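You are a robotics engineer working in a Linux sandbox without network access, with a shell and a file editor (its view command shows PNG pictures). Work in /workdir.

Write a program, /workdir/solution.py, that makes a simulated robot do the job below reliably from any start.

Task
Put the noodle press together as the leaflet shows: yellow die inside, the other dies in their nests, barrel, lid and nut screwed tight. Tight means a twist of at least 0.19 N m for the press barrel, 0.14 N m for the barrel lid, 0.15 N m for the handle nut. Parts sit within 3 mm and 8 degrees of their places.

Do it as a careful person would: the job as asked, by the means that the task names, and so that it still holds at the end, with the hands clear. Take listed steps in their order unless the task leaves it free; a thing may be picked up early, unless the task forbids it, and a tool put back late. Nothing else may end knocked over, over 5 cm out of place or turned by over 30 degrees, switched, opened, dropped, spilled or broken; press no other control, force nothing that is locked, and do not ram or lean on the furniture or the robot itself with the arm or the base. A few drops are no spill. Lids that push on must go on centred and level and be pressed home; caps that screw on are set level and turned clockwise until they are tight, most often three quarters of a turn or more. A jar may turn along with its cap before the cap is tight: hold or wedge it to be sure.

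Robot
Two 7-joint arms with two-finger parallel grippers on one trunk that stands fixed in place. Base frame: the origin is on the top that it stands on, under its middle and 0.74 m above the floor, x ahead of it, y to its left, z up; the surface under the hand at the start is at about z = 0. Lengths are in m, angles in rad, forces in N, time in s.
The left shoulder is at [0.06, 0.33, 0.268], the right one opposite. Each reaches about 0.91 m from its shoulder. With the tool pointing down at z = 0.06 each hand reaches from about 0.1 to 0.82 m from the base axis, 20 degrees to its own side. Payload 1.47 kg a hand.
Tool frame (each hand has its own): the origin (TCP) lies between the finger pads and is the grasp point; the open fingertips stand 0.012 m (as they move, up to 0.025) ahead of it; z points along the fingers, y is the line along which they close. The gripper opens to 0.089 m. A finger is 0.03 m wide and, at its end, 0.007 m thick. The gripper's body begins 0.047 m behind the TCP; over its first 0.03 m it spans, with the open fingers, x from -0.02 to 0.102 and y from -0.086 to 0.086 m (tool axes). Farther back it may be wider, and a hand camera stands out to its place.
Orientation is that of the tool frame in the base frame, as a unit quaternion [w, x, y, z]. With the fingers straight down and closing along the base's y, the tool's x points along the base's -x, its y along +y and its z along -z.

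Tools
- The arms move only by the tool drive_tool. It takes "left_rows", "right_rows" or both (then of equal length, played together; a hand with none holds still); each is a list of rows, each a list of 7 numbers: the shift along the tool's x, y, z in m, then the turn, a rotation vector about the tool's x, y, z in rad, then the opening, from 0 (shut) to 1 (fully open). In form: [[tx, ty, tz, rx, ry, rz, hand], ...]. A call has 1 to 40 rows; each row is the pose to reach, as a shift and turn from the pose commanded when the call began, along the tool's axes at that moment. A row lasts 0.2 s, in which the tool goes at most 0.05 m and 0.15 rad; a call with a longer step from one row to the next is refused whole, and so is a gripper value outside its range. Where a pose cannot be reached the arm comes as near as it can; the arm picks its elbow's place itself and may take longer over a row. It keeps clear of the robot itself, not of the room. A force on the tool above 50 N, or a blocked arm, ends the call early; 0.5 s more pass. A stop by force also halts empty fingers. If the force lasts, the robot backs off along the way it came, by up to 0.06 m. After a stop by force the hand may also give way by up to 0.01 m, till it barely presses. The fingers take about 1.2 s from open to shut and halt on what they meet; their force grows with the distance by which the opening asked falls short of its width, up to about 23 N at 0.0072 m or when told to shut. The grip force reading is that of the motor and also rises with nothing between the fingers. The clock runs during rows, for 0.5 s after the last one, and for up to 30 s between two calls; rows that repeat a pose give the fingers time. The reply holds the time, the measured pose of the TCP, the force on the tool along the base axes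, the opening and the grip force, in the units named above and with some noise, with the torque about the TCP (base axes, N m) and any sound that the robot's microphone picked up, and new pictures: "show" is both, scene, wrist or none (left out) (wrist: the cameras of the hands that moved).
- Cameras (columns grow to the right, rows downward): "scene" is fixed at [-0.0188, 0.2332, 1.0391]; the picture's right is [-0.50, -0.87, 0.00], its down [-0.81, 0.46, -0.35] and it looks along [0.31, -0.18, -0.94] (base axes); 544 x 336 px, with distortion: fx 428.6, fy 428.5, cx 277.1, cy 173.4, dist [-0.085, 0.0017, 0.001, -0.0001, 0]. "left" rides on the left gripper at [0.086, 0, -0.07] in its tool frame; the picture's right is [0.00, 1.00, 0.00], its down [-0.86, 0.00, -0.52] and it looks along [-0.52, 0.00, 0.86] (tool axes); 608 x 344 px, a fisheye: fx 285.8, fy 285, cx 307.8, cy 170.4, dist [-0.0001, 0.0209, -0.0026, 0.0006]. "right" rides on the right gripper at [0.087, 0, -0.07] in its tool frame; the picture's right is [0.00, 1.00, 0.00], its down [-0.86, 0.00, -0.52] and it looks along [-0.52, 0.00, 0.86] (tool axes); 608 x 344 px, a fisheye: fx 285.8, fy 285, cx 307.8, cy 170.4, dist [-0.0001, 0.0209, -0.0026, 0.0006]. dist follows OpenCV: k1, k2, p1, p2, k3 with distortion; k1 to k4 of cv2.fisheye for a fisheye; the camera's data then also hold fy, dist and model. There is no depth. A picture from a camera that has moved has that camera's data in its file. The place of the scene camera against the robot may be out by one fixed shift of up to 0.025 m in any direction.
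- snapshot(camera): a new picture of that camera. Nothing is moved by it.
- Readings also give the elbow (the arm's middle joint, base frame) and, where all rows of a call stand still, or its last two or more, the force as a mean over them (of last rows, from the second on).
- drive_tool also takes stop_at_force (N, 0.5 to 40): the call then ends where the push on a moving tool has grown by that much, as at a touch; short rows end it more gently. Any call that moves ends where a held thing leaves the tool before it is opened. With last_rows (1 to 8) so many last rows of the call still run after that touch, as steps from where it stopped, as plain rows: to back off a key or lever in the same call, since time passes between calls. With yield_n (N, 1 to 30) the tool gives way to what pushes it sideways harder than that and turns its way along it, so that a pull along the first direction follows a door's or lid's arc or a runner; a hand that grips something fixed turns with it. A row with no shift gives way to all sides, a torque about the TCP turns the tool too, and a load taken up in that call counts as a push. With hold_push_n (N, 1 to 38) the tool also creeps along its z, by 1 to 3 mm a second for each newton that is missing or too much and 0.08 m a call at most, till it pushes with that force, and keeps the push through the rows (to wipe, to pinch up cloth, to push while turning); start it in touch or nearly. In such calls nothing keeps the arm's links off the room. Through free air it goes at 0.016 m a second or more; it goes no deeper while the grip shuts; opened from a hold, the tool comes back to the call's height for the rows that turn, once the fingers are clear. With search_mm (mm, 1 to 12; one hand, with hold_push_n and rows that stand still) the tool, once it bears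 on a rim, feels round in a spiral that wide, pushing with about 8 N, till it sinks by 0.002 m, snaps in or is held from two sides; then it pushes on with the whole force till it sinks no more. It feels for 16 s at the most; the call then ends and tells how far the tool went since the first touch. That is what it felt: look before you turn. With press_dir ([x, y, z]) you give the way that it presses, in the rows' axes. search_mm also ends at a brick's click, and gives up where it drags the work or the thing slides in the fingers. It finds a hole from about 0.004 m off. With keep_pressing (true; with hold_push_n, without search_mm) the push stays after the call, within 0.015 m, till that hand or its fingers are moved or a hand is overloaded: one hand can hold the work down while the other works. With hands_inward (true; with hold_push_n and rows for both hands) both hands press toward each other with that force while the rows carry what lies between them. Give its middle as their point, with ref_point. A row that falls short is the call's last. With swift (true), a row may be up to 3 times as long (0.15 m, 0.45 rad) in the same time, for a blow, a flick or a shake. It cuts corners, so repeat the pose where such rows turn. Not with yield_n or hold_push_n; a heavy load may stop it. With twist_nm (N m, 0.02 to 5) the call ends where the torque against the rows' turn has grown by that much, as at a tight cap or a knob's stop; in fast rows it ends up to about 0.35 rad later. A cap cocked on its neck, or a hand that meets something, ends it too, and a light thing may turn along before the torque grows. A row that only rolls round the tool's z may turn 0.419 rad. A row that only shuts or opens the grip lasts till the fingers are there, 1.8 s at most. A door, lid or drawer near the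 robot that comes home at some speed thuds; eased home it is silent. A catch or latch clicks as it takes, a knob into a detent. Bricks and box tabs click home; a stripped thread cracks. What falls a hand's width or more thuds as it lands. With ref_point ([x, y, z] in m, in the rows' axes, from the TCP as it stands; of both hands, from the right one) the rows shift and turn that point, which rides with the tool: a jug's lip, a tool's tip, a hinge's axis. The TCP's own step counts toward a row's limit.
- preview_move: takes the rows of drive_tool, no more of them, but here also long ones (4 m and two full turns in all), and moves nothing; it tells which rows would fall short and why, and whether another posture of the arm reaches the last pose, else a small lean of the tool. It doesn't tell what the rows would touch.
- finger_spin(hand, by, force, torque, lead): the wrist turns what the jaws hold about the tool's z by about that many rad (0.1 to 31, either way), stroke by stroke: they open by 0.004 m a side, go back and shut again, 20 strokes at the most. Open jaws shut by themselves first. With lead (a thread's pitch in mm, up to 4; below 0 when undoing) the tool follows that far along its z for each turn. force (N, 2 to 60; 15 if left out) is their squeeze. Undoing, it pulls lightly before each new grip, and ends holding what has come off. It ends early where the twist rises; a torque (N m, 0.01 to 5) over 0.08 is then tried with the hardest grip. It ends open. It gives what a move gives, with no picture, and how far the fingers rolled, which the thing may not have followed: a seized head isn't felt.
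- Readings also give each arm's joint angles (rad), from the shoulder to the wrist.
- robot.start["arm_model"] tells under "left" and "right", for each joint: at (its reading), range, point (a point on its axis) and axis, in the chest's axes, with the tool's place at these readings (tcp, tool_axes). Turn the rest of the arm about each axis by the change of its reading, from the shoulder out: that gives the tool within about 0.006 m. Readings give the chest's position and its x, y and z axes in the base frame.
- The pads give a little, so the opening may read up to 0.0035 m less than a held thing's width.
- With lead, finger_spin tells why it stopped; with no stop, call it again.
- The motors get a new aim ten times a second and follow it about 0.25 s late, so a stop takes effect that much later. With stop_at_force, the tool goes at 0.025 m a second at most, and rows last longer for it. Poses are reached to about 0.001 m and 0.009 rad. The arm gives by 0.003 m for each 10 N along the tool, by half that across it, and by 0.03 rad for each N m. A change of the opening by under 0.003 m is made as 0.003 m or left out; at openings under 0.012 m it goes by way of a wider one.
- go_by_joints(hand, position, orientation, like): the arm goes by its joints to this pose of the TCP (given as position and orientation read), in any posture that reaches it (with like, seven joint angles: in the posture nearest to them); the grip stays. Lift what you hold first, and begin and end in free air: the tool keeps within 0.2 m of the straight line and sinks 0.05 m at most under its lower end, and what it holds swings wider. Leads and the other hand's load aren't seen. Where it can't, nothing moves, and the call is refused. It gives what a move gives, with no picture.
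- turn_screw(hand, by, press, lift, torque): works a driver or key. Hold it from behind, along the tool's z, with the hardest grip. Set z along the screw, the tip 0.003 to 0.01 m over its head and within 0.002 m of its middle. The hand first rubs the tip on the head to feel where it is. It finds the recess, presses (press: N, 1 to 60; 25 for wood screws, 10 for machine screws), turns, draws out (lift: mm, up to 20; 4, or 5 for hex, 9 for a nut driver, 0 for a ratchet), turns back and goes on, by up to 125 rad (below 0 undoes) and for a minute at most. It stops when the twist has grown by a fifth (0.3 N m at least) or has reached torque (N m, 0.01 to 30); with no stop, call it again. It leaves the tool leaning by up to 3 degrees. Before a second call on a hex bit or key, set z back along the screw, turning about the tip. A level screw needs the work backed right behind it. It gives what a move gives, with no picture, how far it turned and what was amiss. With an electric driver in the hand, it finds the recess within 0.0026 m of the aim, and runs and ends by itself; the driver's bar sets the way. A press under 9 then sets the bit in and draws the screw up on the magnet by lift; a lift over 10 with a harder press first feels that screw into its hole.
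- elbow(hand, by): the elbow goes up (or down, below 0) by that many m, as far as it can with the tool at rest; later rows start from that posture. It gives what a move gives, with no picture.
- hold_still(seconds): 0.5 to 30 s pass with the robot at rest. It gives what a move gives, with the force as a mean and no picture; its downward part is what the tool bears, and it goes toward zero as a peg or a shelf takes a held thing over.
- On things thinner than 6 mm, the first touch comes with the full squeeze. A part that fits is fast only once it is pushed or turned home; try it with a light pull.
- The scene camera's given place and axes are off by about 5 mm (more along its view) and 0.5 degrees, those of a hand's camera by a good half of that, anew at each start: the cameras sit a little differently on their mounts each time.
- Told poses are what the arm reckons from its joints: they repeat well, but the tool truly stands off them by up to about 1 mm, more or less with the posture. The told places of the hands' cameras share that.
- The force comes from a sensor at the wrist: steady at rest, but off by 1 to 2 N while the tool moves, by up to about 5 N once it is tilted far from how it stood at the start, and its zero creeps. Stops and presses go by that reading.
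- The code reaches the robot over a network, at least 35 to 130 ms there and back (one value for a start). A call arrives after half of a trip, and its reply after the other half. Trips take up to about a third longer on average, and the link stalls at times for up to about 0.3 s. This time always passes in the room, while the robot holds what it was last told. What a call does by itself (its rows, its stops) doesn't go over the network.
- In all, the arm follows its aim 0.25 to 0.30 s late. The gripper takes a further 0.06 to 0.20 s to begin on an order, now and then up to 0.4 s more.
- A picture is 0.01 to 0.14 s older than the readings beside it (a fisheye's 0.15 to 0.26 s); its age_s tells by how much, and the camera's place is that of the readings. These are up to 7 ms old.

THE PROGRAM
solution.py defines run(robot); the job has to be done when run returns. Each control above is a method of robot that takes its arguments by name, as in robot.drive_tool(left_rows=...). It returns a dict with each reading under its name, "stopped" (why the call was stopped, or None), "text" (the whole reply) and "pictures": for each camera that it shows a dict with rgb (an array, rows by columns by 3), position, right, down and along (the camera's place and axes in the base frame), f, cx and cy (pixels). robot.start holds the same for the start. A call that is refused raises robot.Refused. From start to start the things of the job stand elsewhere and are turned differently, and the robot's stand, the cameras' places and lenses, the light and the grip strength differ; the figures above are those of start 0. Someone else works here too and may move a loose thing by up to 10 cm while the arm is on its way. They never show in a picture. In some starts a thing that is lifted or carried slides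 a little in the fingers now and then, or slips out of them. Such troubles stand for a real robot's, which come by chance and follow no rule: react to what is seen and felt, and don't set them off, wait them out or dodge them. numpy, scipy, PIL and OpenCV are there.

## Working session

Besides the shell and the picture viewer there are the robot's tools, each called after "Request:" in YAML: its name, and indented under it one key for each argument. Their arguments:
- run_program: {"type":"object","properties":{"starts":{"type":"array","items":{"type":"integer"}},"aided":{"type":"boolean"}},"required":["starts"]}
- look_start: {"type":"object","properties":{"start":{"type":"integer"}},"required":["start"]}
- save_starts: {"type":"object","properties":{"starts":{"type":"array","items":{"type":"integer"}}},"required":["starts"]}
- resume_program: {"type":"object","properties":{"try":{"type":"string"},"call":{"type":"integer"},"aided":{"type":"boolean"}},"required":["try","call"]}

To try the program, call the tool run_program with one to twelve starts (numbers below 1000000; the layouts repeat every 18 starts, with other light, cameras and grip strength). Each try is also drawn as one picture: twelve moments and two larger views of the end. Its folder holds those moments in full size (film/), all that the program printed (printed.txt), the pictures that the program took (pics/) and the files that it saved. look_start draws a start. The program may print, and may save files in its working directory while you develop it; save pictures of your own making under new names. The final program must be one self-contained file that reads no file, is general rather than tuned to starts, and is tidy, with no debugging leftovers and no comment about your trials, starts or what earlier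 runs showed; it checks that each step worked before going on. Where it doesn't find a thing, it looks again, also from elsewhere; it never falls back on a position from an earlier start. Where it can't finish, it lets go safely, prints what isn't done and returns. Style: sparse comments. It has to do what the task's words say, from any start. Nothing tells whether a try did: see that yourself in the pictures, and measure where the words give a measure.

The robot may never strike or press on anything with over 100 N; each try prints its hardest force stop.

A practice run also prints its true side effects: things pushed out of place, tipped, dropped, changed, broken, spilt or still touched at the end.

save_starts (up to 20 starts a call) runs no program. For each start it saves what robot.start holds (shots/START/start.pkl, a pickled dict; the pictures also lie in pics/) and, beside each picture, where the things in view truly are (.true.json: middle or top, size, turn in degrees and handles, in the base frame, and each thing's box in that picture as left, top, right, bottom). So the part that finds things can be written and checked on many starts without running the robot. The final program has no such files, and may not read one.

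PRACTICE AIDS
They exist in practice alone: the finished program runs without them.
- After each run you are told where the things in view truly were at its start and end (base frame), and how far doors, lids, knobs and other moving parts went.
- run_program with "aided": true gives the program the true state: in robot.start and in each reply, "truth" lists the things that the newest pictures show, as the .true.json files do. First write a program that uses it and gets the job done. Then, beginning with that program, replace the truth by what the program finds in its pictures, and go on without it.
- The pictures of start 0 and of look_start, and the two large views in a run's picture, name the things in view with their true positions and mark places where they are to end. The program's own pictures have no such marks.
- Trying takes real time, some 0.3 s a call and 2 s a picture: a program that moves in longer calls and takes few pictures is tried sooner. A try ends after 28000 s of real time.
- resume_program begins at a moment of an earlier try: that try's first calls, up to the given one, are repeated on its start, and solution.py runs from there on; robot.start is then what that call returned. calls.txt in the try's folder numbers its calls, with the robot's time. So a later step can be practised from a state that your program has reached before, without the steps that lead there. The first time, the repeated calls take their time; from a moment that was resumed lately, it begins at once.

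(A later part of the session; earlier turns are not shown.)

```bash
cd /workdir && cat src/a_geom.py src/b_arm.py
```

```text
"""Put the noodle press together with two arms, guided by the hand cameras and by touch."""
import itertools

import cv2
import numpy as np
from scipy.optimize import linear_sum_assignment
from scipy.sparse.csgraph import dijkstra
from scipy.spatial import Delaunay
from scipy.spatial.transform import Rotation

PI = np.pi
HANDS = ("left", "right")


class Trouble(Exception):
    """A step did not work."""


# ---------------------------------------------------------------- poses (4 x 4 matrices)

def pose(x=0.0, y=0.0, z=0.0, yaw=0.0, pitch=0.0, roll=0.0):
    T = np.eye(4)
    T[:3, :3] = Rotation.from_euler("ZYX", [yaw, pitch, roll]).as_matrix()
    T[:3, 3] = x, y, z
    return T


def from_vector(v):
    T = np.eye(4)
    T[:3, :3] = Rotation.from_rotvec(v[3:]).as_matrix()
    T[:3, 3] = v[:3]
    return T


def to_vector(T):
    return np.r_[T[:3, 3], Rotation.from_matrix(T[:3, :3]).as_rotvec()]


def inverse(T):
    return np.linalg.inv(T)


def carry(T, points):
    return points @ np.swapaxes(T[..., :3, :3], -1, -2) + T[..., None, :3, 3]


def shifted(T, shift):
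    T = T.copy()
    T[..., :3, 3] += shift
    return T


def raised(T, height):
    return shifted(T, (0, 0, height))


def downward(point, heading, lean=0.0):
    """Tool pointing down with its camera looking along `heading`; lean tips the fingers back."""
    return pose(*point, heading) @ np.diag([-1.0, 1, -1, 1]) @ pose(pitch=lean)


def yaw_of(T):
    return np.arctan2(T[1, 0], T[0, 0])


def tilt_of(T):
    return np.arccos(np.clip(T[2, 2], -1, 1))


def wrap(angle, period=2 * PI):
    return (angle + period / 2) % period - period / 2


def aligned(T, like, period):
    """T turned about its own z by whole periods (with 0, freely), as near as it gets to `like`."""
    turn = yaw_of(inverse(T) @ like)
    return T @ pose(yaw=turn - wrap(turn, period) if period else turn)


def norm(v):
    return np.sqrt((np.asarray(v) ** 2).sum(-1))


def turns(count):
    return np.arange(count) * 2 * PI / count


def ring(count):
    return np.c_[np.cos(turns(count)), np.sin(turns(count))].round(9)


# ---------------------------------------------------------------- shapes

class Solid:
    """A box, or with a radius a cylinder or tube about its z."""

    def __init__(self, frame, half, radius=0.0, bore=0.0):
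        self.frame, self.half, self.radius, self.bore = frame, np.array(half), radius, bore

    def moved(self, T):
        return Solid(T @ self.frame, self.half, self.radius, self.bore)

    def corners(self):
        rim = self.radius * ring(16) + np.sign(ring(16)) * self.half[:2]
        return carry(self.frame, np.array([(x, y, side * self.half[2]) for x, y in rim for side in (-1, 1)]))

    def balls(self, spacing=0.014):
        """Spheres (x, y, z, r) that fill the solid."""
        half = self.half + (self.radius, self.radius, 0)
        r = half.min()
        counts = np.ceil(2 * (half - r) / max(spacing, r) - 1e-6).astype(int) + 1
        grid = np.array(list(itertools.product(*map(np.linspace, r - half, half - r, counts))))
        if self.radius:
            grid[:, :2] *= np.minimum(1, (self.radius - r) / (norm(grid[:, :2]) + 1e-9))[:, None]
        return np.c_[carry(self.frame, grid), np.full(len(grid), r)]


def box(x, y, z):
    """From (low, high) along each axis, in mm; a lone number stands for plus and minus."""
    low, high = np.array([(-a, a) if np.isscalar(a) else a for a in (x, y, z)]).T / 1000
    return Solid(pose(*(low + high) / 2), (high - low) / 2)


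def disc(radius, low, high, bore=0.0, x=0.0, y=0.0):
    """In mm."""
    return Solid(pose(x / 1000, y / 1000, (low + high) / 2000), (0, 0, (high - low) / 2000), radius / 1000, bore / 1000)


def placed(shape, T):
    return [solid.moved(T) for solid in shape]


def hull_of(shape):
    return np.vstack([np.zeros(3)] + [solid.corners() for solid in shape])


def balls_of(shape):
    return np.vstack([solid.balls() for solid in shape])


def distance(solids, points):
    """From each point to the nearest solid; below zero inside one."""
    flat = points.reshape(-1, 3)
    nearest = np.full(len(flat), np.inf)
    for solid in solids:
        out = np.abs((flat - solid.frame[:3, 3]) @ solid.frame[:3, :3]) - solid.half
        side = np.hypot(out[:, 0], out[:, 1]) - solid.radius if solid.radius else out[:, :2].max(1)
        gap = np.hypot(np.maximum(side, 0), np.maximum(out[:, 2], 0)) + np.minimum(np.maximum(side, out[:, 2]), 0)
        nearest = np.minimum(nearest, gap)
    return nearest.reshape(points.shape[:-1])


# Each thing has its origin in the middle of its foot, and z up as it stands in the press.
DIES = ("green die", "orange die", "blue die", "yellow die")
RING_Y, NEST_Y, NEST_PITCH = 37.0, -48.0, 65.5
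BOARD = pose(0, -0.095, 0, roll=np.radians(62))
SHAPES = {
    "stand": [box(101.8, 84.8, (0, 10)), disc(41, 69.3, 70, 25.6, y=RING_Y)]
    + [box(x, (RING_Y - 11.2, RING_Y + 11.2), (69.3, 70)) for x in ((-72.4, -39), (39, 72.4))]
    + [disc(7.5, 10, 69.3, x=x, y=RING_Y) for x in (-62, 62)]
    + [disc(2.5, 70, 78.7, x=x, y=RING_Y + y) for x in (-36, 36) for y in (-11, 11)],
    **{name: [disc(25.5, 0.8, 8.2)] for name in DIES},
    "holder": [disc(29.45, 6.5, 29.7, 26.55), disc(25, 0, 8, 19.5)] + [box(x, 6, (6.5, 13)) for x in ((-40, -29), (29, 40))],
    "rest": [box(35.5, 35.5, (0, 2))] + [box(x, 35, (2, 14)) for x in ((-14, -8.2), (8.2, 14))],
    "gasket": [disc(25.7, 0.5, 4.5, 22.8)],
    "barrel": [disc(25.5, 0, 10.5), disc(27.4, 10.5, 43.3), disc(25.5, 43.3, 69.5), disc(25.5, 69.5, 80), disc(22.5, 0, 80)],
    "plunger": [disc(22.2, 0.5, 9.7), disc(6, 9.7, 104.3), box(4, 4, (104.3, 121)), disc(3, 121, 131.5)],
    "lid": [disc(29.1, 0.4, 17.5, 26.3), disc(28.6, 14, 17.9, 6.3)],
    "buffer ring": [disc(13.95, 1, 11, 6.5)],
    "handle": [box(59.8, 12, (0, 16)), box(4.5, 4.5, (16, 16.01))],
    "nut": [disc(12.6, 0.7, 16.3)],
    "leaflet": placed([box(210, (0, 297), (-1, 0))], BOARD),
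}
HOLES = {
    "green die": list(itertools.product((-9, -3, 3, 9), range(-12, 13, 6))),
    "orange die": 12 * ring(7),
    "blue die": list(itertools.product(range(-12, 13, 4), (-9, 0, 9))),
    "yellow die": np.vstack([5 * k * ring(6 * k) for k in (1, 2, 3)]),
}
BEHIND_LEAFLET = [box(3000, (97, 3000), (-800, 2000)), box(210, (-90, 97), (0, 8)), box(210, (-45, 97), (0, 90)),
                  box(210, (0, 97), (0, 175))]


# ---------------------------------------------------------------- the robot's body

MAX_WIDTH = 0.0888


def reach_of_tips(width):
    """How far the fingertips stand ahead of the TCP; they swing on 55 mm links."""
    return np.sqrt(0.055 ** 2 - (width / 2 - 0.0089) ** 2) - 0.03


def finger_shape(width):
    w, t = 500 * width, 1000 * reach_of_tips(width)
    one = [box(15, (w, w + 7), (t - 11, t)), box(15, (w, w + 12.5), (t - 42, t - 11)),
           box(12, (w - 2, w + 24), (t - 62, t - 42))]
    return one + placed(one, pose(yaw=PI))


def hand_balls(width):
    """Spheres (x, y, z, r) in the tool frame, with the room that they are to keep."""
    fingers = balls_of(finger_shape(width)) + (0, 0, 0, 0.001)
    knuckle = 0.044 + 0.4 * width, -0.042 - 0.3 * width
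    body = [(0, side * knuckle[0], knuckle[1], 0.014) for side in (-1, 1)]
    body += [(0, y, z, r) for y in (-0.03, 0, 0.03) for z, r in ((-0.068, 0.03), (-0.1, 0.036), (-0.135, 0.04))]
    body += [(0, 0, -0.175, 0.046), (-0.04, 0, -0.102, 0.032), (0.06, 0, -0.108, 0.014), (0.093, 0, -0.083, 0.027)]
    return np.vstack([fingers, body])


MAST = np.array([(0, 0, 0.02, 0.055)] + [(x, 0, 0.092, 0.035) for x in (-0.09, -0.045, 0, 0.045)]
                + [(0.02 - z / 4, 0, z, 0.032) for z in np.arange(0.13, 1.0, 0.04)])


def rodrigues(axis, angle):
    K = np.cross(np.eye(3), axis)
    return np.eye(3) + np.sin(angle)[:, None, None] * K + (1 - np.cos(angle))[:, None, None] * (K @ K)


class Arm:
    """Kinematics of one arm; postures come in batches, a row each."""

    def __init__(self, model, chest):
        self.zero = np.array(model["at"])
        self.low, self.high = np.array(model["range"]).T
        self.points = np.array(model["point"]) + chest
        self.axes = np.array(model["axis"]) / norm(model["axis"])[:, None]
        self.tool = pose(*np.array(model["tcp"]) + chest)
        self.tool[:3, :3] = Rotation.from_matrix(np.array(model["tool_axes"]).T).as_matrix()
        self.base, self.roll_sense = self.points[0, :2], np.sign(self.axes[6] @ self.tool[:3, 2])
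        self.random = np.random.default_rng(0)
        self.column = np.array([(*self.base, z, 0.05) for z in np.arange(0.04, 0.25, 0.03)] + [(*self.base, -0.015, 0.07)])

    def forward(self, q):
        """Tool poses, and a point on and the direction of each joint's axis."""
        R, t = np.tile(np.eye(3), (len(q), 1, 1)), np.zeros((len(q), 3))
        points, axes = [], []
        for point, axis, angle in zip(self.points, self.axes, (q - self.zero).T):
            points.append(R @ point + t)
            axes.append(R @ axis)
            R = R @ rodrigues(axis, angle)
            t = points[-1] - R @ point
        T = np.tile(np.eye(4), (len(q), 1, 1))
        T[:, :3, :3], T[:, :3, 3] = R, t
        return T @ self.tool, np.stack(points, 1), np.stack(axes, 1)

    def follow(self, goals, q, steps=4):
        """Postures for the goal poses by the least joint motion, and whether they get there."""
        for step in range(steps + 1):
            T, points, axes = self.forward(q)
            shift = goals[:, :3, 3] - T[:, :3, 3]
            turn = Rotation.from_matrix(goals[:, :3, :3] @ T[:, :3, :3].transpose(0, 2, 1)).as_rotvec()
            if step == steps:
                return q, (norm(shift) < 3e-4) & (norm(turn) < 2e-3)
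            J = np.concatenate([np.cross(axes, T[:, None, :3, 3] - points), 0.3 * axes], 2)
            error = np.c_[shift, 0.3 * turn][..., None]
            change = (J @ np.linalg.solve(J.transpose(0, 2, 1) @ J + 1e-4 * np.eye(6), error))[..., 0]
            q = q + change / np.maximum(1, np.abs(change).max(1, keepdims=True) / 0.5)

    def postures(self, goals, tries=1):
        """`tries` postures for each goal, the plainest first, and whether they reach it."""
        goals = np.repeat(goals, tries, 0)
        number = np.arange(len(goals)) % tries
        wrist = goals[:, :2, 3] - 0.2 * goals[:, :2, 2] - self.base
        span = np.clip(norm(wrist), 0.2, 0.65)
        azimuth = np.arctan2(wrist[:, 1], wrist[:, 0]) * self.axes[0, 2]
        swing, zero = 0.6 * ((number + 1) // 2) * (-1) ** number, 0 * span
        q = np.c_[azimuth + swing, 2.5 * span - 0.9, -swing, 3.3 - 3 * span, zero, zero + 0.8, zero]
        q[number > 4] = self.random.uniform(self.low, self.high, q[number > 4].shape)
        x_axis = (goals[:, None, :3, 0] @ self.forward(q)[0][:, :3, :3])[:, 0]
        q[:, 6] += np.arctan2(x_axis[:, 1], x_axis[:, 0]) * self.roll_sense
        for _ in range(8):
            q[:, 1::2] = np.clip(q[:, 1::2], self.low[1::2] + 0.2, self.high[1::2] - 0.2)
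            q, there = self.follow(goals, q)
        q[:, ::2] = wrap(q[:, ::2])
        return q, there

    def folded(self, bearings, radius, height, roll):
        """Postures with the tool pointing down at this distance from the base, and the last joint at `roll`."""
        q = self.postures(np.array([pose(*self.base, height, a) @ downward((radius, 0, 0), 0) for a in bearings]))[0]
        q[:, 6] = roll
        return q

    def waypoints(self, ends, count):
        """Postures to pass between two ends: straight over them, or about `count` at random and some folded ones."""
        ways = self.random.uniform((-0.7, -0.7, 1), (0.7, 0.7, 1), (count // 15, 3)) if count else np.array([(0, 0, 1)])
        q, found = np.repeat(ends, len(ways), 0), []
        tools = self.forward(q)[0]
        for height in np.arange(0.05, 0.36, 0.08 if count else 0.05):
            q, there = self.follow(shifted(tools, height * np.tile(ways, (2, 1))), q, 8)
            found.append(q[there])
        if count:
            points = self.random.uniform((0.1, -0.35, 0.2), (0.5, 0.35, 0.5), (count, 3)) + (0, self.base[1], 0)
            q, there = self.postures(np.array([downward(p, 0) for p in points]), 3)
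            q[:, 6] = self.random.uniform(-2.9, 2.9, len(q))
            found += [q[there]] + [self.folded(turns(10) + self.random.random(), 0.15, 0.46, roll) for roll in (-2.4, 2.4)]
        q = np.vstack(found)
        return q[self.slack(q) > 0.06]

    def slack(self, q):
        return np.minimum(q - self.low, self.high - q).min(-1)

    def balls(self, q, load):
        """Spheres of the upper arm, of the forearm, and of the wrist with `load` (tool frame)."""
        T, P, A = self.forward(q)
        shoulder, top, elbow, wrist, flange = P[:, 1], P[:, 2], P[:, 3], P[:, 4], P[:, 6]
        root = wrist - A[:, 4] * ((wrist - elbow) * A[:, 4]).sum(1, keepdims=True)
        head = flange - A[:, 6] * ((flange - wrist) * A[:, 6]).sum(1, keepdims=True)

        def chain(a, b, count, radius):
            return np.stack([np.c_[a + (b - a) * k, np.full(len(q), radius)] for k in np.linspace(0, 1, count)], 1)

        def across(centre, axis, half, radius):
            return chain(centre - half * axis, centre + half * axis, 3, radius)

        upper = [across(shoulder + k * (top - shoulder), A[:, 1], 0.065, 0.052) for k in (0, 0.2, 0.4)]
        upper += [chain(shoulder + 0.6 * (top - shoulder), top, 3, 0.056)]
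        fore = [across(elbow, A[:, 3], 0.05, 0.052), across(root, A[:, 3], 0.04, 0.052), chain(root, wrist, 8, 0.054)]
        hand = [across(wrist, A[:, 5], 0.035, 0.05), chain(head, head + 0.03 * T[:, :3, 2], 2, 0.048),
                np.dstack([carry(T, load[:, :3]), np.tile(load[:, 3], (len(q), 1))])]
        return [np.concatenate(part, 1) for part in (upper, fore, hand)]


def ball_gap(a, b):
    """The least gap between two sets of spheres, for each posture."""
    square = (a[..., :3] ** 2).sum(-1)[..., None] + (b[..., :3] ** 2).sum(-1)[..., None, :]
    span = np.sqrt(np.maximum(square - 2 * a[..., :3] @ np.swapaxes(b[..., :3], -1, -2), 0))
    return (span - a[..., 3, None] - b[..., None, :, 3]).min((-1, -2))
```

```bash
cd /workdir && cat src/d_rig.py; cat src/z_dev.py dev/main.py
```

```text
# ---------------------------------------------------------------- moving

class NoWay(Trouble):
    """No free way was found; nothing has moved."""


class Refusal(Trouble):
    """The robot turned a call down."""


TRAVEL_HEIGHT, SELF_ROOM = 0.15, 0.028


class Spot:
    """A pose for one hand. `way` has the postures there and at `back` from it, between which the hand goes straight;
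    `park` is the posture in which the other arm is to wait."""

    def __init__(self, hand, goal, back, way, park, cost, index):
        self.hand, self.goal, self.back, self.way, self.park, self.cost, self.index = hand, goal, back, way, park, cost, index


class Rig:
    """The robot, what is known of the things round it, and collision-free moves among them."""

    def __init__(self, robot):
        self.robot, self.state = robot, robot.start
        chest = np.array(self.state["chest position"])
        self.arms = {hand: Arm(self.state["arm_model"][hand], chest) for hand in HANDS}
        self.parks = {hand: self.joints(hand)[None] for hand in HANDS}
        self.mounts = {hand: np.eye(4) for hand in HANDS}
        self.aim = {hand: self.tool(hand) for hand in HANDS}
        self.opening = {hand: self.width(hand) for hand in HANDS}
        self.held, self.way_out = dict.fromkeys(HANDS), dict.fromkeys(HANDS)
        self.things, self.walls = {}, []
        self.attempt = 0

    def tool(self, hand):
        T = pose(*self.state[hand + "_position"])
        T[:3, :3] = Rotation.from_quat(np.roll(self.state[hand + "_orientation"], -1)).as_matrix()
        return T

    def joints(self, hand):
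        return np.array(self.state[hand + "_joint angles"])

    def width(self, hand):
        return min(self.state[hand + "_grip_width"], MAX_WIDTH)

    def solids(self, ignore=()):
        return [s for name, T in self.things.items() if name not in ignore for s in placed(SHAPES[name], T)]

    def load(self, hand):
        return load_of(self.width(hand), *self.held[hand] or ())

    def body(self, hand, q=None, load=None):
        """Spheres of an arm, for the other one to keep off; the fingers may come close."""
        q, load = self.joints(hand) if q is None else q, self.load(hand) if load is None else load
        load = load - np.outer(load[:, 2] > -0.035, (0, 0, 0, SELF_ROOM))
        return np.concatenate(self.arms[hand].balls(np.atleast_2d(q), load), 1).reshape(-1, 4)

    def view(self, hand):
        """The hand's picture in the last reply."""
        own, far = (self.arms[h].balls(self.joints(h)[None], hand_balls(self.width(h))) for h in (hand, other(hand)))
        balls = np.vstack([np.concatenate(own[:2] + far, 1)[0], MAST, *(arm.column for arm in self.arms.values())])
        return View(self.state["pictures"][hand], self.mounts[hand], self.tool(hand), self.width(hand), balls)

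    def look(self, hand):
        self.drive(hand, np.zeros((1, 6)), show="wrist")
        return self.view(hand)

    def clearance(self, hand, q, load, solids, others):
        """The least room between this arm and the table, the solids, the other spheres and itself."""
        upper, fore, end = self.arms[hand].balls(q, load)
        balls = np.concatenate([upper, fore, end], 1)
        table = balls[..., 2] + np.where(balls[..., 3] < 0.013, 0.02, -0.004)
        gap = (np.minimum(distance(solids + self.walls, balls[..., :3]), table) - balls[..., 3]).min(1)
        moving = balls[:, upper.shape[1]:]
        own = np.min([ball_gap(end, upper), ball_gap(end[:, 5:], fore[:, :-2]), ball_gap(moving, self.arms[hand].column),
                      ball_gap(moving, self.arms[other(hand)].column), ball_gap(balls, others), ball_gap(balls, MAST) + 0.02], 0)
        return np.minimum(gap, 2 * (own - SELF_ROOM))

    def spots(self, hand, goals, back, load, ignore=(), costs=0.0, others=None, sweep=0.0):
        """The goals that this hand can reach along -back, and roll on from by `sweep`, with nothing in the way; the best first."""
        arm, goals = self.arms[hand], np.array(goals)
        backs = np.broadcast_to(back, (len(goals), 3))
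        park = self.park_for(other(hand), goals[:, :3, 3].mean(0)) if others is None else None
        others = self.body(other(hand), park) if others is None else others
        solids = self.solids(ignore)
        costs = costs + 0.5 * self.attempt * arm.random.random(len(goals))
        tries = 5 + min(300 // len(goals), 80)
        q, there = arm.postures(goals, tries)
        index = np.repeat(np.arange(len(goals)), tries)
        room, slack, first = np.full(len(q), np.inf), np.full(len(q), np.inf), q
        for share in np.linspace(0, 1, 4):
            keep = there & (room > 0) & (np.minimum(slack, arm.slack(q)) > 0.1)
            q, first, index, room, slack = q[keep], first[keep], index[keep], room[keep], slack[keep]
            if not len(q):
                return []
            q, there = arm.follow(shifted(goals[index], share * backs[index]), q, 6)
            for roll in np.linspace(0, sweep, 5) if sweep and not share else [0]:
                rolled = q + np.r_[np.zeros(6), roll * arm.roll_sense]
                slack = np.minimum(slack, arm.slack(rolled))
                room = np.minimum(room, self.clearance(hand, rolled, load, solids, others))
        cost = (costs[index] + 3 * np.exp(-room / 0.004) + np.exp(-room / 0.02) + 2 * np.exp(-slack / 0.2)
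                + 0.15 * q[:, 2] ** 2 + 0.25 * q[:, 4] ** 2 + 0.5 * np.maximum(1.2 - q[:, 3], 0))
        return [Spot(hand, goals[index[k]], backs[index[k]], np.array([first[k], q[k]]), park, cost[k], index[k])
                for k in np.argsort(cost) if there[k] and room[k] > 0 and slack[k] > 0.1]

    def route(self, hand, goal):
        """Postures from here to the goal posture, with free straight joint moves between them."""
        arm, load, others = self.arms[hand], self.load(hand), self.body(other(hand))
        solids = self.solids()
        ends = np.array([self.joints(hand), goal])
        tools = arm.forward(ends)[0]
        end_room = self.clearance(hand, ends, load, solids, others)

        def lowest(T):
            return (carry(T, load[:, :3])[..., 2] - load[:, 3]).min(1)

        def free(q):
            T = arm.forward(q)[0]
            away = T[:, None, :3, 3] - tools[:, :3, 3]
            needed = np.minimum((end_room + 0.3 * norm(away)).min(1), room) - 0.002
            height = np.minimum((lowest(tools) + norm(away[..., :2])).min(1), TRAVEL_HEIGHT) - 0.01
            return (self.clearance(hand, q, load, solids, others) > needed) & (lowest(T) > height)

        def joined(a, b):
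            return free(np.linspace(a, b, int(np.abs((a - b) * (1, 1, 1, 1, 0.6, 0.6, 0.3)).max() / 0.03) + 2)).all()

        nodes = ends
        for count, room in ((0, 0.035), (40, 0.035), (60, 0.018), (150, 0.012)):
            nodes = np.vstack([nodes, arm.waypoints(ends, count)])
            path = shortest_path(nodes[free(nodes) | (np.arange(len(nodes)) < 2)], joined)
            if path:
                return path
        raise NoWay(f"no free way for the {hand} arm")

    def call(self, method, **arguments):
        try:
            self.state = getattr(self.robot, method)(**arguments)
        except self.robot.Refused as refusal:
            raise Refusal(str(refusal)) from refusal
        for hand in HANDS:
            if self.held[hand] and self.width(hand) < self.opening[hand] + 0.002:
                name, self.held[hand] = self.held[hand][0], None
                self.aim[hand] = self.tool(hand)
                fall = self.aim[hand][:3, 3] * np.linspace((1, 1, 0), (1, 1, 1), 50)
                self.things[name] = pose(*fall[(distance(self.solids(["leaflet"]), fall) < 0.01) | (fall[:, 2] == 0)][-1])
                raise Trouble(f"the {name} slipped out")
        return self.state["stopped"]

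    def travel(self, hand, goal):
        """Go to a posture through free air, in legs short enough to stay on the planned way."""
        self.withdraw(hand)
        path = self.route(hand, goal)
        for a, b in zip(path, path[1:]):
            legs = int(np.ceil(np.abs((a - b) * (1, 1, 1, 1, 0.7, 0.7, 0.2)).max() / 0.7 - 0.01))
            for q in np.linspace(a, b, legs + 1)[1:]:
                stopped = self.leg(hand, q)
                planned, reached = self.arms[hand].forward(np.array([q, self.joints(hand)]))[1]
                if stopped or norm(planned - reached).max() > 0.06:
                    raise Trouble(f"the {hand} arm left its way ({stopped})")

    def leg(self, hand, q):
        way = self.arms[hand].forward(np.linspace(self.joints(hand), q, 41)[1:])[0]
        quaternion = np.roll(Rotation.from_matrix(way[-1, :3, :3]).as_quat(), 1)
        try:
            stopped = self.call("go_by_joints", hand=hand, position=way[-1, :3, 3].tolist(),
                                orientation=quaternion.tolist(), like=q.tolist())
        except Refusal:
            # Joint moves keep wider of the robot than rows do.
            for part in (way[:20], way[20:]):
                stopped = self.drive(hand, [to_vector(T) for T in inverse(self.aim[hand]) @ part])
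                if stopped:
                    break
            return stopped
        self.aim[hand] = self.tool(hand) if stopped else way[-1]
        return stopped

    def drive(self, hand, steps, **options):
        """Play (shift, turn) steps, given from the commanded pose."""
        rows = [[*map(float, step), self.opening[hand] / MAX_WIDTH] for step in steps]
        stopped = self.call("drive_tool", **{hand + "_rows": rows}, **options)
        astray = stopped or "hold_push_n" in options
        self.aim[hand] = self.tool(hand) if astray else self.aim[hand] @ from_vector(steps[-1])
        return stopped

    def line(self, hand, goal, step=0.03, touch=None):
        """Go straight to the goal; with `touch` (N), tell whether a touch ended the move."""
        options = {"stop_at_force": touch} if touch else {}
        for allowed in (1, 2):
            move = to_vector(inverse(self.aim[hand]) @ goal)
            count = min(int(max(norm(move[:3]) / step, norm(move[3:]) / 0.12)) + 1, 40)
            stopped = self.drive(hand, np.linspace(0, 1, count + 1)[1:, None] * move, **options)
            if stopped and not touch:
                break
            miss = to_vector(inverse(self.tool(hand)) @ goal)
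            if stopped or norm(miss[:3]) < 0.002 * allowed and norm(miss[3:]) < 0.02 * allowed:
                return bool(stopped)
            self.aim[hand] = self.tool(hand)
        raise Trouble(f"the {hand} hand fell short ({stopped})")

    def jaws(self, hand, width):
        self.opening[hand] = float(np.clip(width, 0, MAX_WIDTH))
        self.drive(hand, np.zeros((1, 6)))
        return self.width(hand)

    def go(self, spot):
        hand, idle = spot.hand, other(spot.hand)
        self.withdraw(hand)
        parked = np.abs(self.parks[idle] - self.joints(idle))[:, :6].max(1).min() < 0.15
        if spot.park is not None and not (parked and ball_gap(self.body(hand, spot.way), self.body(idle)) > 0.09):
            try:
                self.park(idle, spot.park)
            except NoWay:
                self.park(hand)
                self.park(idle, spot.park)
        self.travel(hand, spot.way[1])
        self.way_out[hand] = spot.goal[:3, 3] + spot.back

    def withdraw(self, hand):
        """Back straight out to where the last approach began."""
        point, self.way_out[hand] = self.way_out[hand], None
        if point is not None and norm(point - self.aim[hand][:3, 3]) > 0.003:
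            self.line(hand, shifted(self.aim[hand], point - self.aim[hand][:3, 3]))

    def choose_parks(self):
        """Each arm waits folded, out to its own side and off the wall."""
        for hand, arm in self.arms.items():
            bearings = np.radians([77, 95, 115, 135, 155, 172]) * np.sign(arm.base[1])
            q = np.vstack([arm.folded(bearings, radius, 0.38, 0) for radius in (0.3, 0.45)])
            room = self.clearance(hand, q, hand_balls(MAX_WIDTH), self.solids(), MAST)
            self.parks[hand] = q[room >= min(room.max(), 0.04)]

    def park_for(self, hand, point):
        """The first waiting posture that keeps well off the air over a point."""
        air = np.array([(*point[:2], z, 0) for z in np.arange(0.1, 0.6, 0.05)])
        gaps = ball_gap(np.concatenate(self.arms[hand].balls(self.parks[hand], self.load(hand)), 1), air)
        return self.parks[hand][np.argmax(np.minimum(gaps, 0.2))]

    def park(self, hand, posture=None):
        """Go to this waiting posture, or else to the one with the most room."""
        if posture is None:
            room = self.clearance(hand, self.parks[hand], self.load(hand), [], self.body(other(hand)))
            posture = self.parks[hand][np.argmax(np.minimum(room, 0.1))]
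        if np.abs(self.joints(hand) - posture)[:6].max() > 0.15:
            self.travel(hand, posture)


def other(hand):
    return HANDS[hand == "left"]


def shortest_path(stops, joined):
    """From the first of the postures to the second, over pairs that are `joined`; that is tried only when needed."""
    length = norm((stops[:, None] - stops) * (1, 1, 0.7, 0.7, 0.5, 0.5, 0.2)) + 0.1
    if len(stops) > 20:
        length = length ** 2
    tried = set()
    for _ in range(200):
        before = dijkstra(length, indices=0, return_predecessors=True)[1]
        if before[1] < 0:
            break
        path = [1]
        while path[0]:
            path.insert(0, before[path[0]])
        for a, b in set(zip(path, path[1:])) - tried:
            if not joined(stops[a], stops[b]):
                length[a, b] = length[b, a] = np.inf
                break
            tried.add((a, b))
        else:
            for k in range(len(path) - 2, 0, -1):
                if joined(stops[path[k - 1]], stops[path[k + 1]]):
                    del path[k]
            return list(stops[path])
    return None


def load_of(width, name=None, grip=None):
    """Spheres of a hand and of the thing that it holds at the pose `grip`."""
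    return np.vstack([hand_balls(width)] + ([balls_of(placed(SHAPES[name], grip))] if name else []))


import pickle, time, traceback
LOG=open('log.txt','w')
def log(*a): LOG.write(' '.join(map(str,a))+'\n'); LOG.flush()
np.set_printoptions(precision=4,suppress=True,linewidth=200)
NAMES={'press stand':'stand','thin noodle die':'yellow die','flat noodle die':'green die','thick noodle die':'orange die','wide noodle die':'blue die','die holder':'holder','barrel gasket':'gasket','press plunger':'plunger','buffer ring':'buffer ring','press handle':'handle','press barrel':'barrel','barrel lid':'lid','handle nut':'nut','leaflet':'leaflet','wooden rest':'rest'}
def true_pose(t):
    n=NAMES[t['name']]; a=np.radians(t['yaw']); x,y,z=t['centre']
    if n=='barrel' and t['foot_top_z'][1]-t['foot_top_z'][0]<0.07: return pose(x,y,z,a,PI/2)@pose(z=-0.04)
    return pose(x,y,t['foot_top_z'][0],a)
class Spy:
    def __init__(s,robot):
        s.r=robot; s.Refused=robot.Refused; s.start=robot.start; s.n=0; s.truth={}; s.tag=''; s.f=open('views.pkl','wb'); s.note(s.start)
        pickle.dump({k:v for k,v in s.start.items() if k!='pictures'},s.f)
    def note(s,r):
        for t in r.get('truth') or []:
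            if t['name'] in NAMES: s.truth[NAMES[t['name']]]=t
    def __getattr__(s,m):
        def f(**kw):
            s.n+=1; h=kw.get('hand') or ('left' if 'left_rows' in kw else 'right')
            try: r=getattr(s.r,m)(**kw)
            except s.Refused as e: log(f'#{s.n} {m} REFUSED {e}'); raise
            s.note(r)
            if h+'_position' in r:
                o={k:v for k,v in kw.items() if k not in('hand','position','orientation','like','left_rows','right_rows')}
                dq=f" dq={np.abs(np.array(kw['like'])-r[h+'_joint angles']).max():.3f}" if 'like' in kw else ''
                if 'like' in kw and np.abs(np.array(kw['like'])-r[h+'_joint angles']).max()>0.2: dq+=f" like={np.round(kw['like'],2).tolist()} got={np.round(r[h+'_joint angles'],2).tolist()}"
                snd=[l for l in r['text'].split('\n') if l.startswith(('sound','fingers rolled','heard'))or 'thud' in l or 'crack' in l or 'felt' in l or 'first touch' in l]
                log(f"#{s.n} {m[:5]} {h[0]} t={r['t']} p={r[h+'_position']} F={r[h+'_ft_force']} w={r[h+'_grip_width']} g={r[h+'_grasp_force']} q7={r[h+'_joint angles'][6]} Tz={r[h+'_torque'][2]}{dq} {o or ''} {(r['stopped'] or '').replace('the force on the tool changed by as much as was asked; the commanded pose','FORCE')[:150]} {snd or ''}")
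            if r.get('pictures'):
                pickle.dump(dict(n=s.n,tag=s.tag,state={k:v for k,v in r.items() if k not in('text','truth')},truth=dict(s.truth),seen=[NAMES.get(t['name']) for t in r.get('truth') or []]),s.f); s.f.flush()
            return r
        return f

LAST={}
Part.middle=lambda p,T: middle_of(p.name,T)
_fit=fit
def fit(*a,**k):
    r=_fit(*a,**k); LAST['fit']=r; return r
def vec(A,B):
    v=np.r_[1000*(B[:3,3]-A[:3,3]),np.degrees(Rotation.from_matrix(B[:3,:3]@A[:3,:3].T).as_rotvec())]; return v.round(1).tolist()
_free=free_fit
def free_fit(name,T,views,b):
    r=_free(name,T,views,b)
    if sys._getframe(1).f_code.co_name=='find_fallen': log('  CLOSE'.strip(),name,f's={r[0]:.2f}',len(views),middle_of(name,r[1]).round(3),f'tilt {np.degrees(tilt_of(r[1])):.0f}','up' if right_way_up(name,r[1],views) else 'over')
    return r
_tint=tint
def tint(*a):
    LAST['tint']=_tint(*a); return LAST['tint']
import sys
_print=print
def print(*a): _print(*a); log('PRINT',*a)
class Dev(Job):
    def tr(s,n):
        t=s.robot.truth.get(n); return f"true={t['centre']} z={t['foot_top_z']} yaw={t['yaw']} tilt={t.get('tilt')}" if t else ''
    def err(s,n,T):
        t=s.robot.truth.get(n)
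        if not t: return ''
        p=[p for p in PARTS if p.name==n]; m=p[0].middle(T) if p else T[:3,3]
        return f"err={(1000*(m-t['centre']))[:2].round(1).tolist()} z={1000*T[2,3]:.1f}/{1000*t['foot_top_z'][0]:.0f} tilt={np.degrees(tilt_of(T)):.1f}/{t.get('tilt')} yaw={np.degrees(yaw_of(T)):.0f}/{t['yaw']:.0f}"
    def note(s,tag):
        s.robot.tag=tag
        pickle.dump(dict(n=s.robot.n,meta=tag,things=dict(s.things),held=dict(s.held),mounts={h:m.copy() for h,m in s.mounts.items()},press=list(s.press)),s.robot.g); s.robot.g.flush()
    def survey(s,names):
        s.robot.tag='survey'; super().survey(names); s.note('surveyed')
        for n,T in s.things.items(): log('FOUND',n,s.err(n,T))
    def mount(s,p): log('=====' if not s.attempt else '--- again',p.name,f'call {s.robot.n} cpu {time.process_time():.0f}'); s.note('place '+p.name); return super().mount(p)
    def search(s,p):
        s.note('search '+p.name)
        try: return super().search(p)
        finally: log('SEARCH',p.name,s.err(p.name,s.things[p.name]) if p.name in s.things else '',p.name in s.press); s.note('searched '+p.name)
    def tighten(s,p): log('===== tighten',p.name,f'call {s.robot.n}'); s.note('tighten '+p.name); return super().tighten(p)
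    def pick(s,p,spot,grip): log('PICK',p.name,spot.hand,f'{spot.cost:.1f} lean {np.degrees(np.arccos(np.clip(-spot.goal[2,2],-1,1))):.0f}'); s.picking=p; return super().pick(p,spot,grip)
    def put_down(s,p,spot): log('PUT',p.name,f'{spot.cost:.1f}',spot.goal[:3,3]); return super().put_down(p,spot)
    def sight(s,h,p):
        s.note('sight '+p.name)
        try: return super().sight(h,p)
        finally: log('SIGHT',p.name,s.err(p.name,s.things[p.name]) if p.name in s.things else '',f"s={LAST['fit'][1]:.2f}")
    def insert(s,h,p):
        s.robot.tag='insert '+p.name; return super().insert(h,p)
    def sight_grip(s,h,p,v):
        s.note('grip '+p.name); g=s.held[h][1]; r=super().sight_grip(h,p,v); F=LAST['fit']; t=s.tool(h)
        fr=best_fit(p.shape,[t@g],[v],(0.004,0.0003,0.004,0.003,0.1,0.05),axes=t[:3,:3])
        tr=s.robot.truth[p.name]; sl=1000*(carry(inverse(t),np.array([tr['centre']]))[0]-s.true_grip)
        log('GRIP',p.name,s.err(p.name,F[0]),f"s={F[1]:.2f}",'ch',vec(g,inverse(t)@F[0])[:1],f'free s={fr[1]:.2f}',np.array(vec(g,inverse(t)@fr[0]))[[0,2,4]].tolist(),'slide',sl.round(0).tolist()); return r
    def jaws(s,h,w):
        r=super().jaws(h,w)
        if getattr(s,'picking',None) and w<s.picking.width: s.true_grip=carry(inverse(s.tool(h)),np.array([s.robot.truth[s.picking.name]['centre']]))[0]; s.picking=None
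        return r
    def sight_press(s,v,p,b):
        T=s.target(p,0); r=super().sight_press(v,p,b); log('PRESS',s.err('stand',s.things['stand']),f"s={LAST['fit'][1]:.2f}",'change',vec(T,s.target(p,0))[:2],'axis',s.target(p,0)[:2,3]); return r
    def check(s,h,p,z):
        s.robot.tag='check '+p.name; s.note('check '+p.name)
        return super().check(h,p,z)
    def seen_in_place(s,p,z,views):
        try: return super().seen_in_place(p,z,views)
        finally: log('CHECK',p.name,s.err(p.name,LAST['fit'][0]),f"s={LAST['fit'][1]*LAST.get('tint',0)**.5:.2f}",'off',vec(s.target(p,z),LAST['fit'][0])[:2],s.tr(p.name))
def attempted(step,*a):
    try: step(*a)
    except Trouble as e: print(e); return False
    except Exception: print('CRASH',traceback.format_exc()[-500:]); return False
    return True
_run=run
def run(robot):
    global Job
    spy=Spy(robot); spy.g=open('meta.pkl','wb'); Job=Dev
    try: _run(spy)
    except Exception: print('CRASH',traceback.format_exc()[-600:]); log(traceback.format_exc())
```

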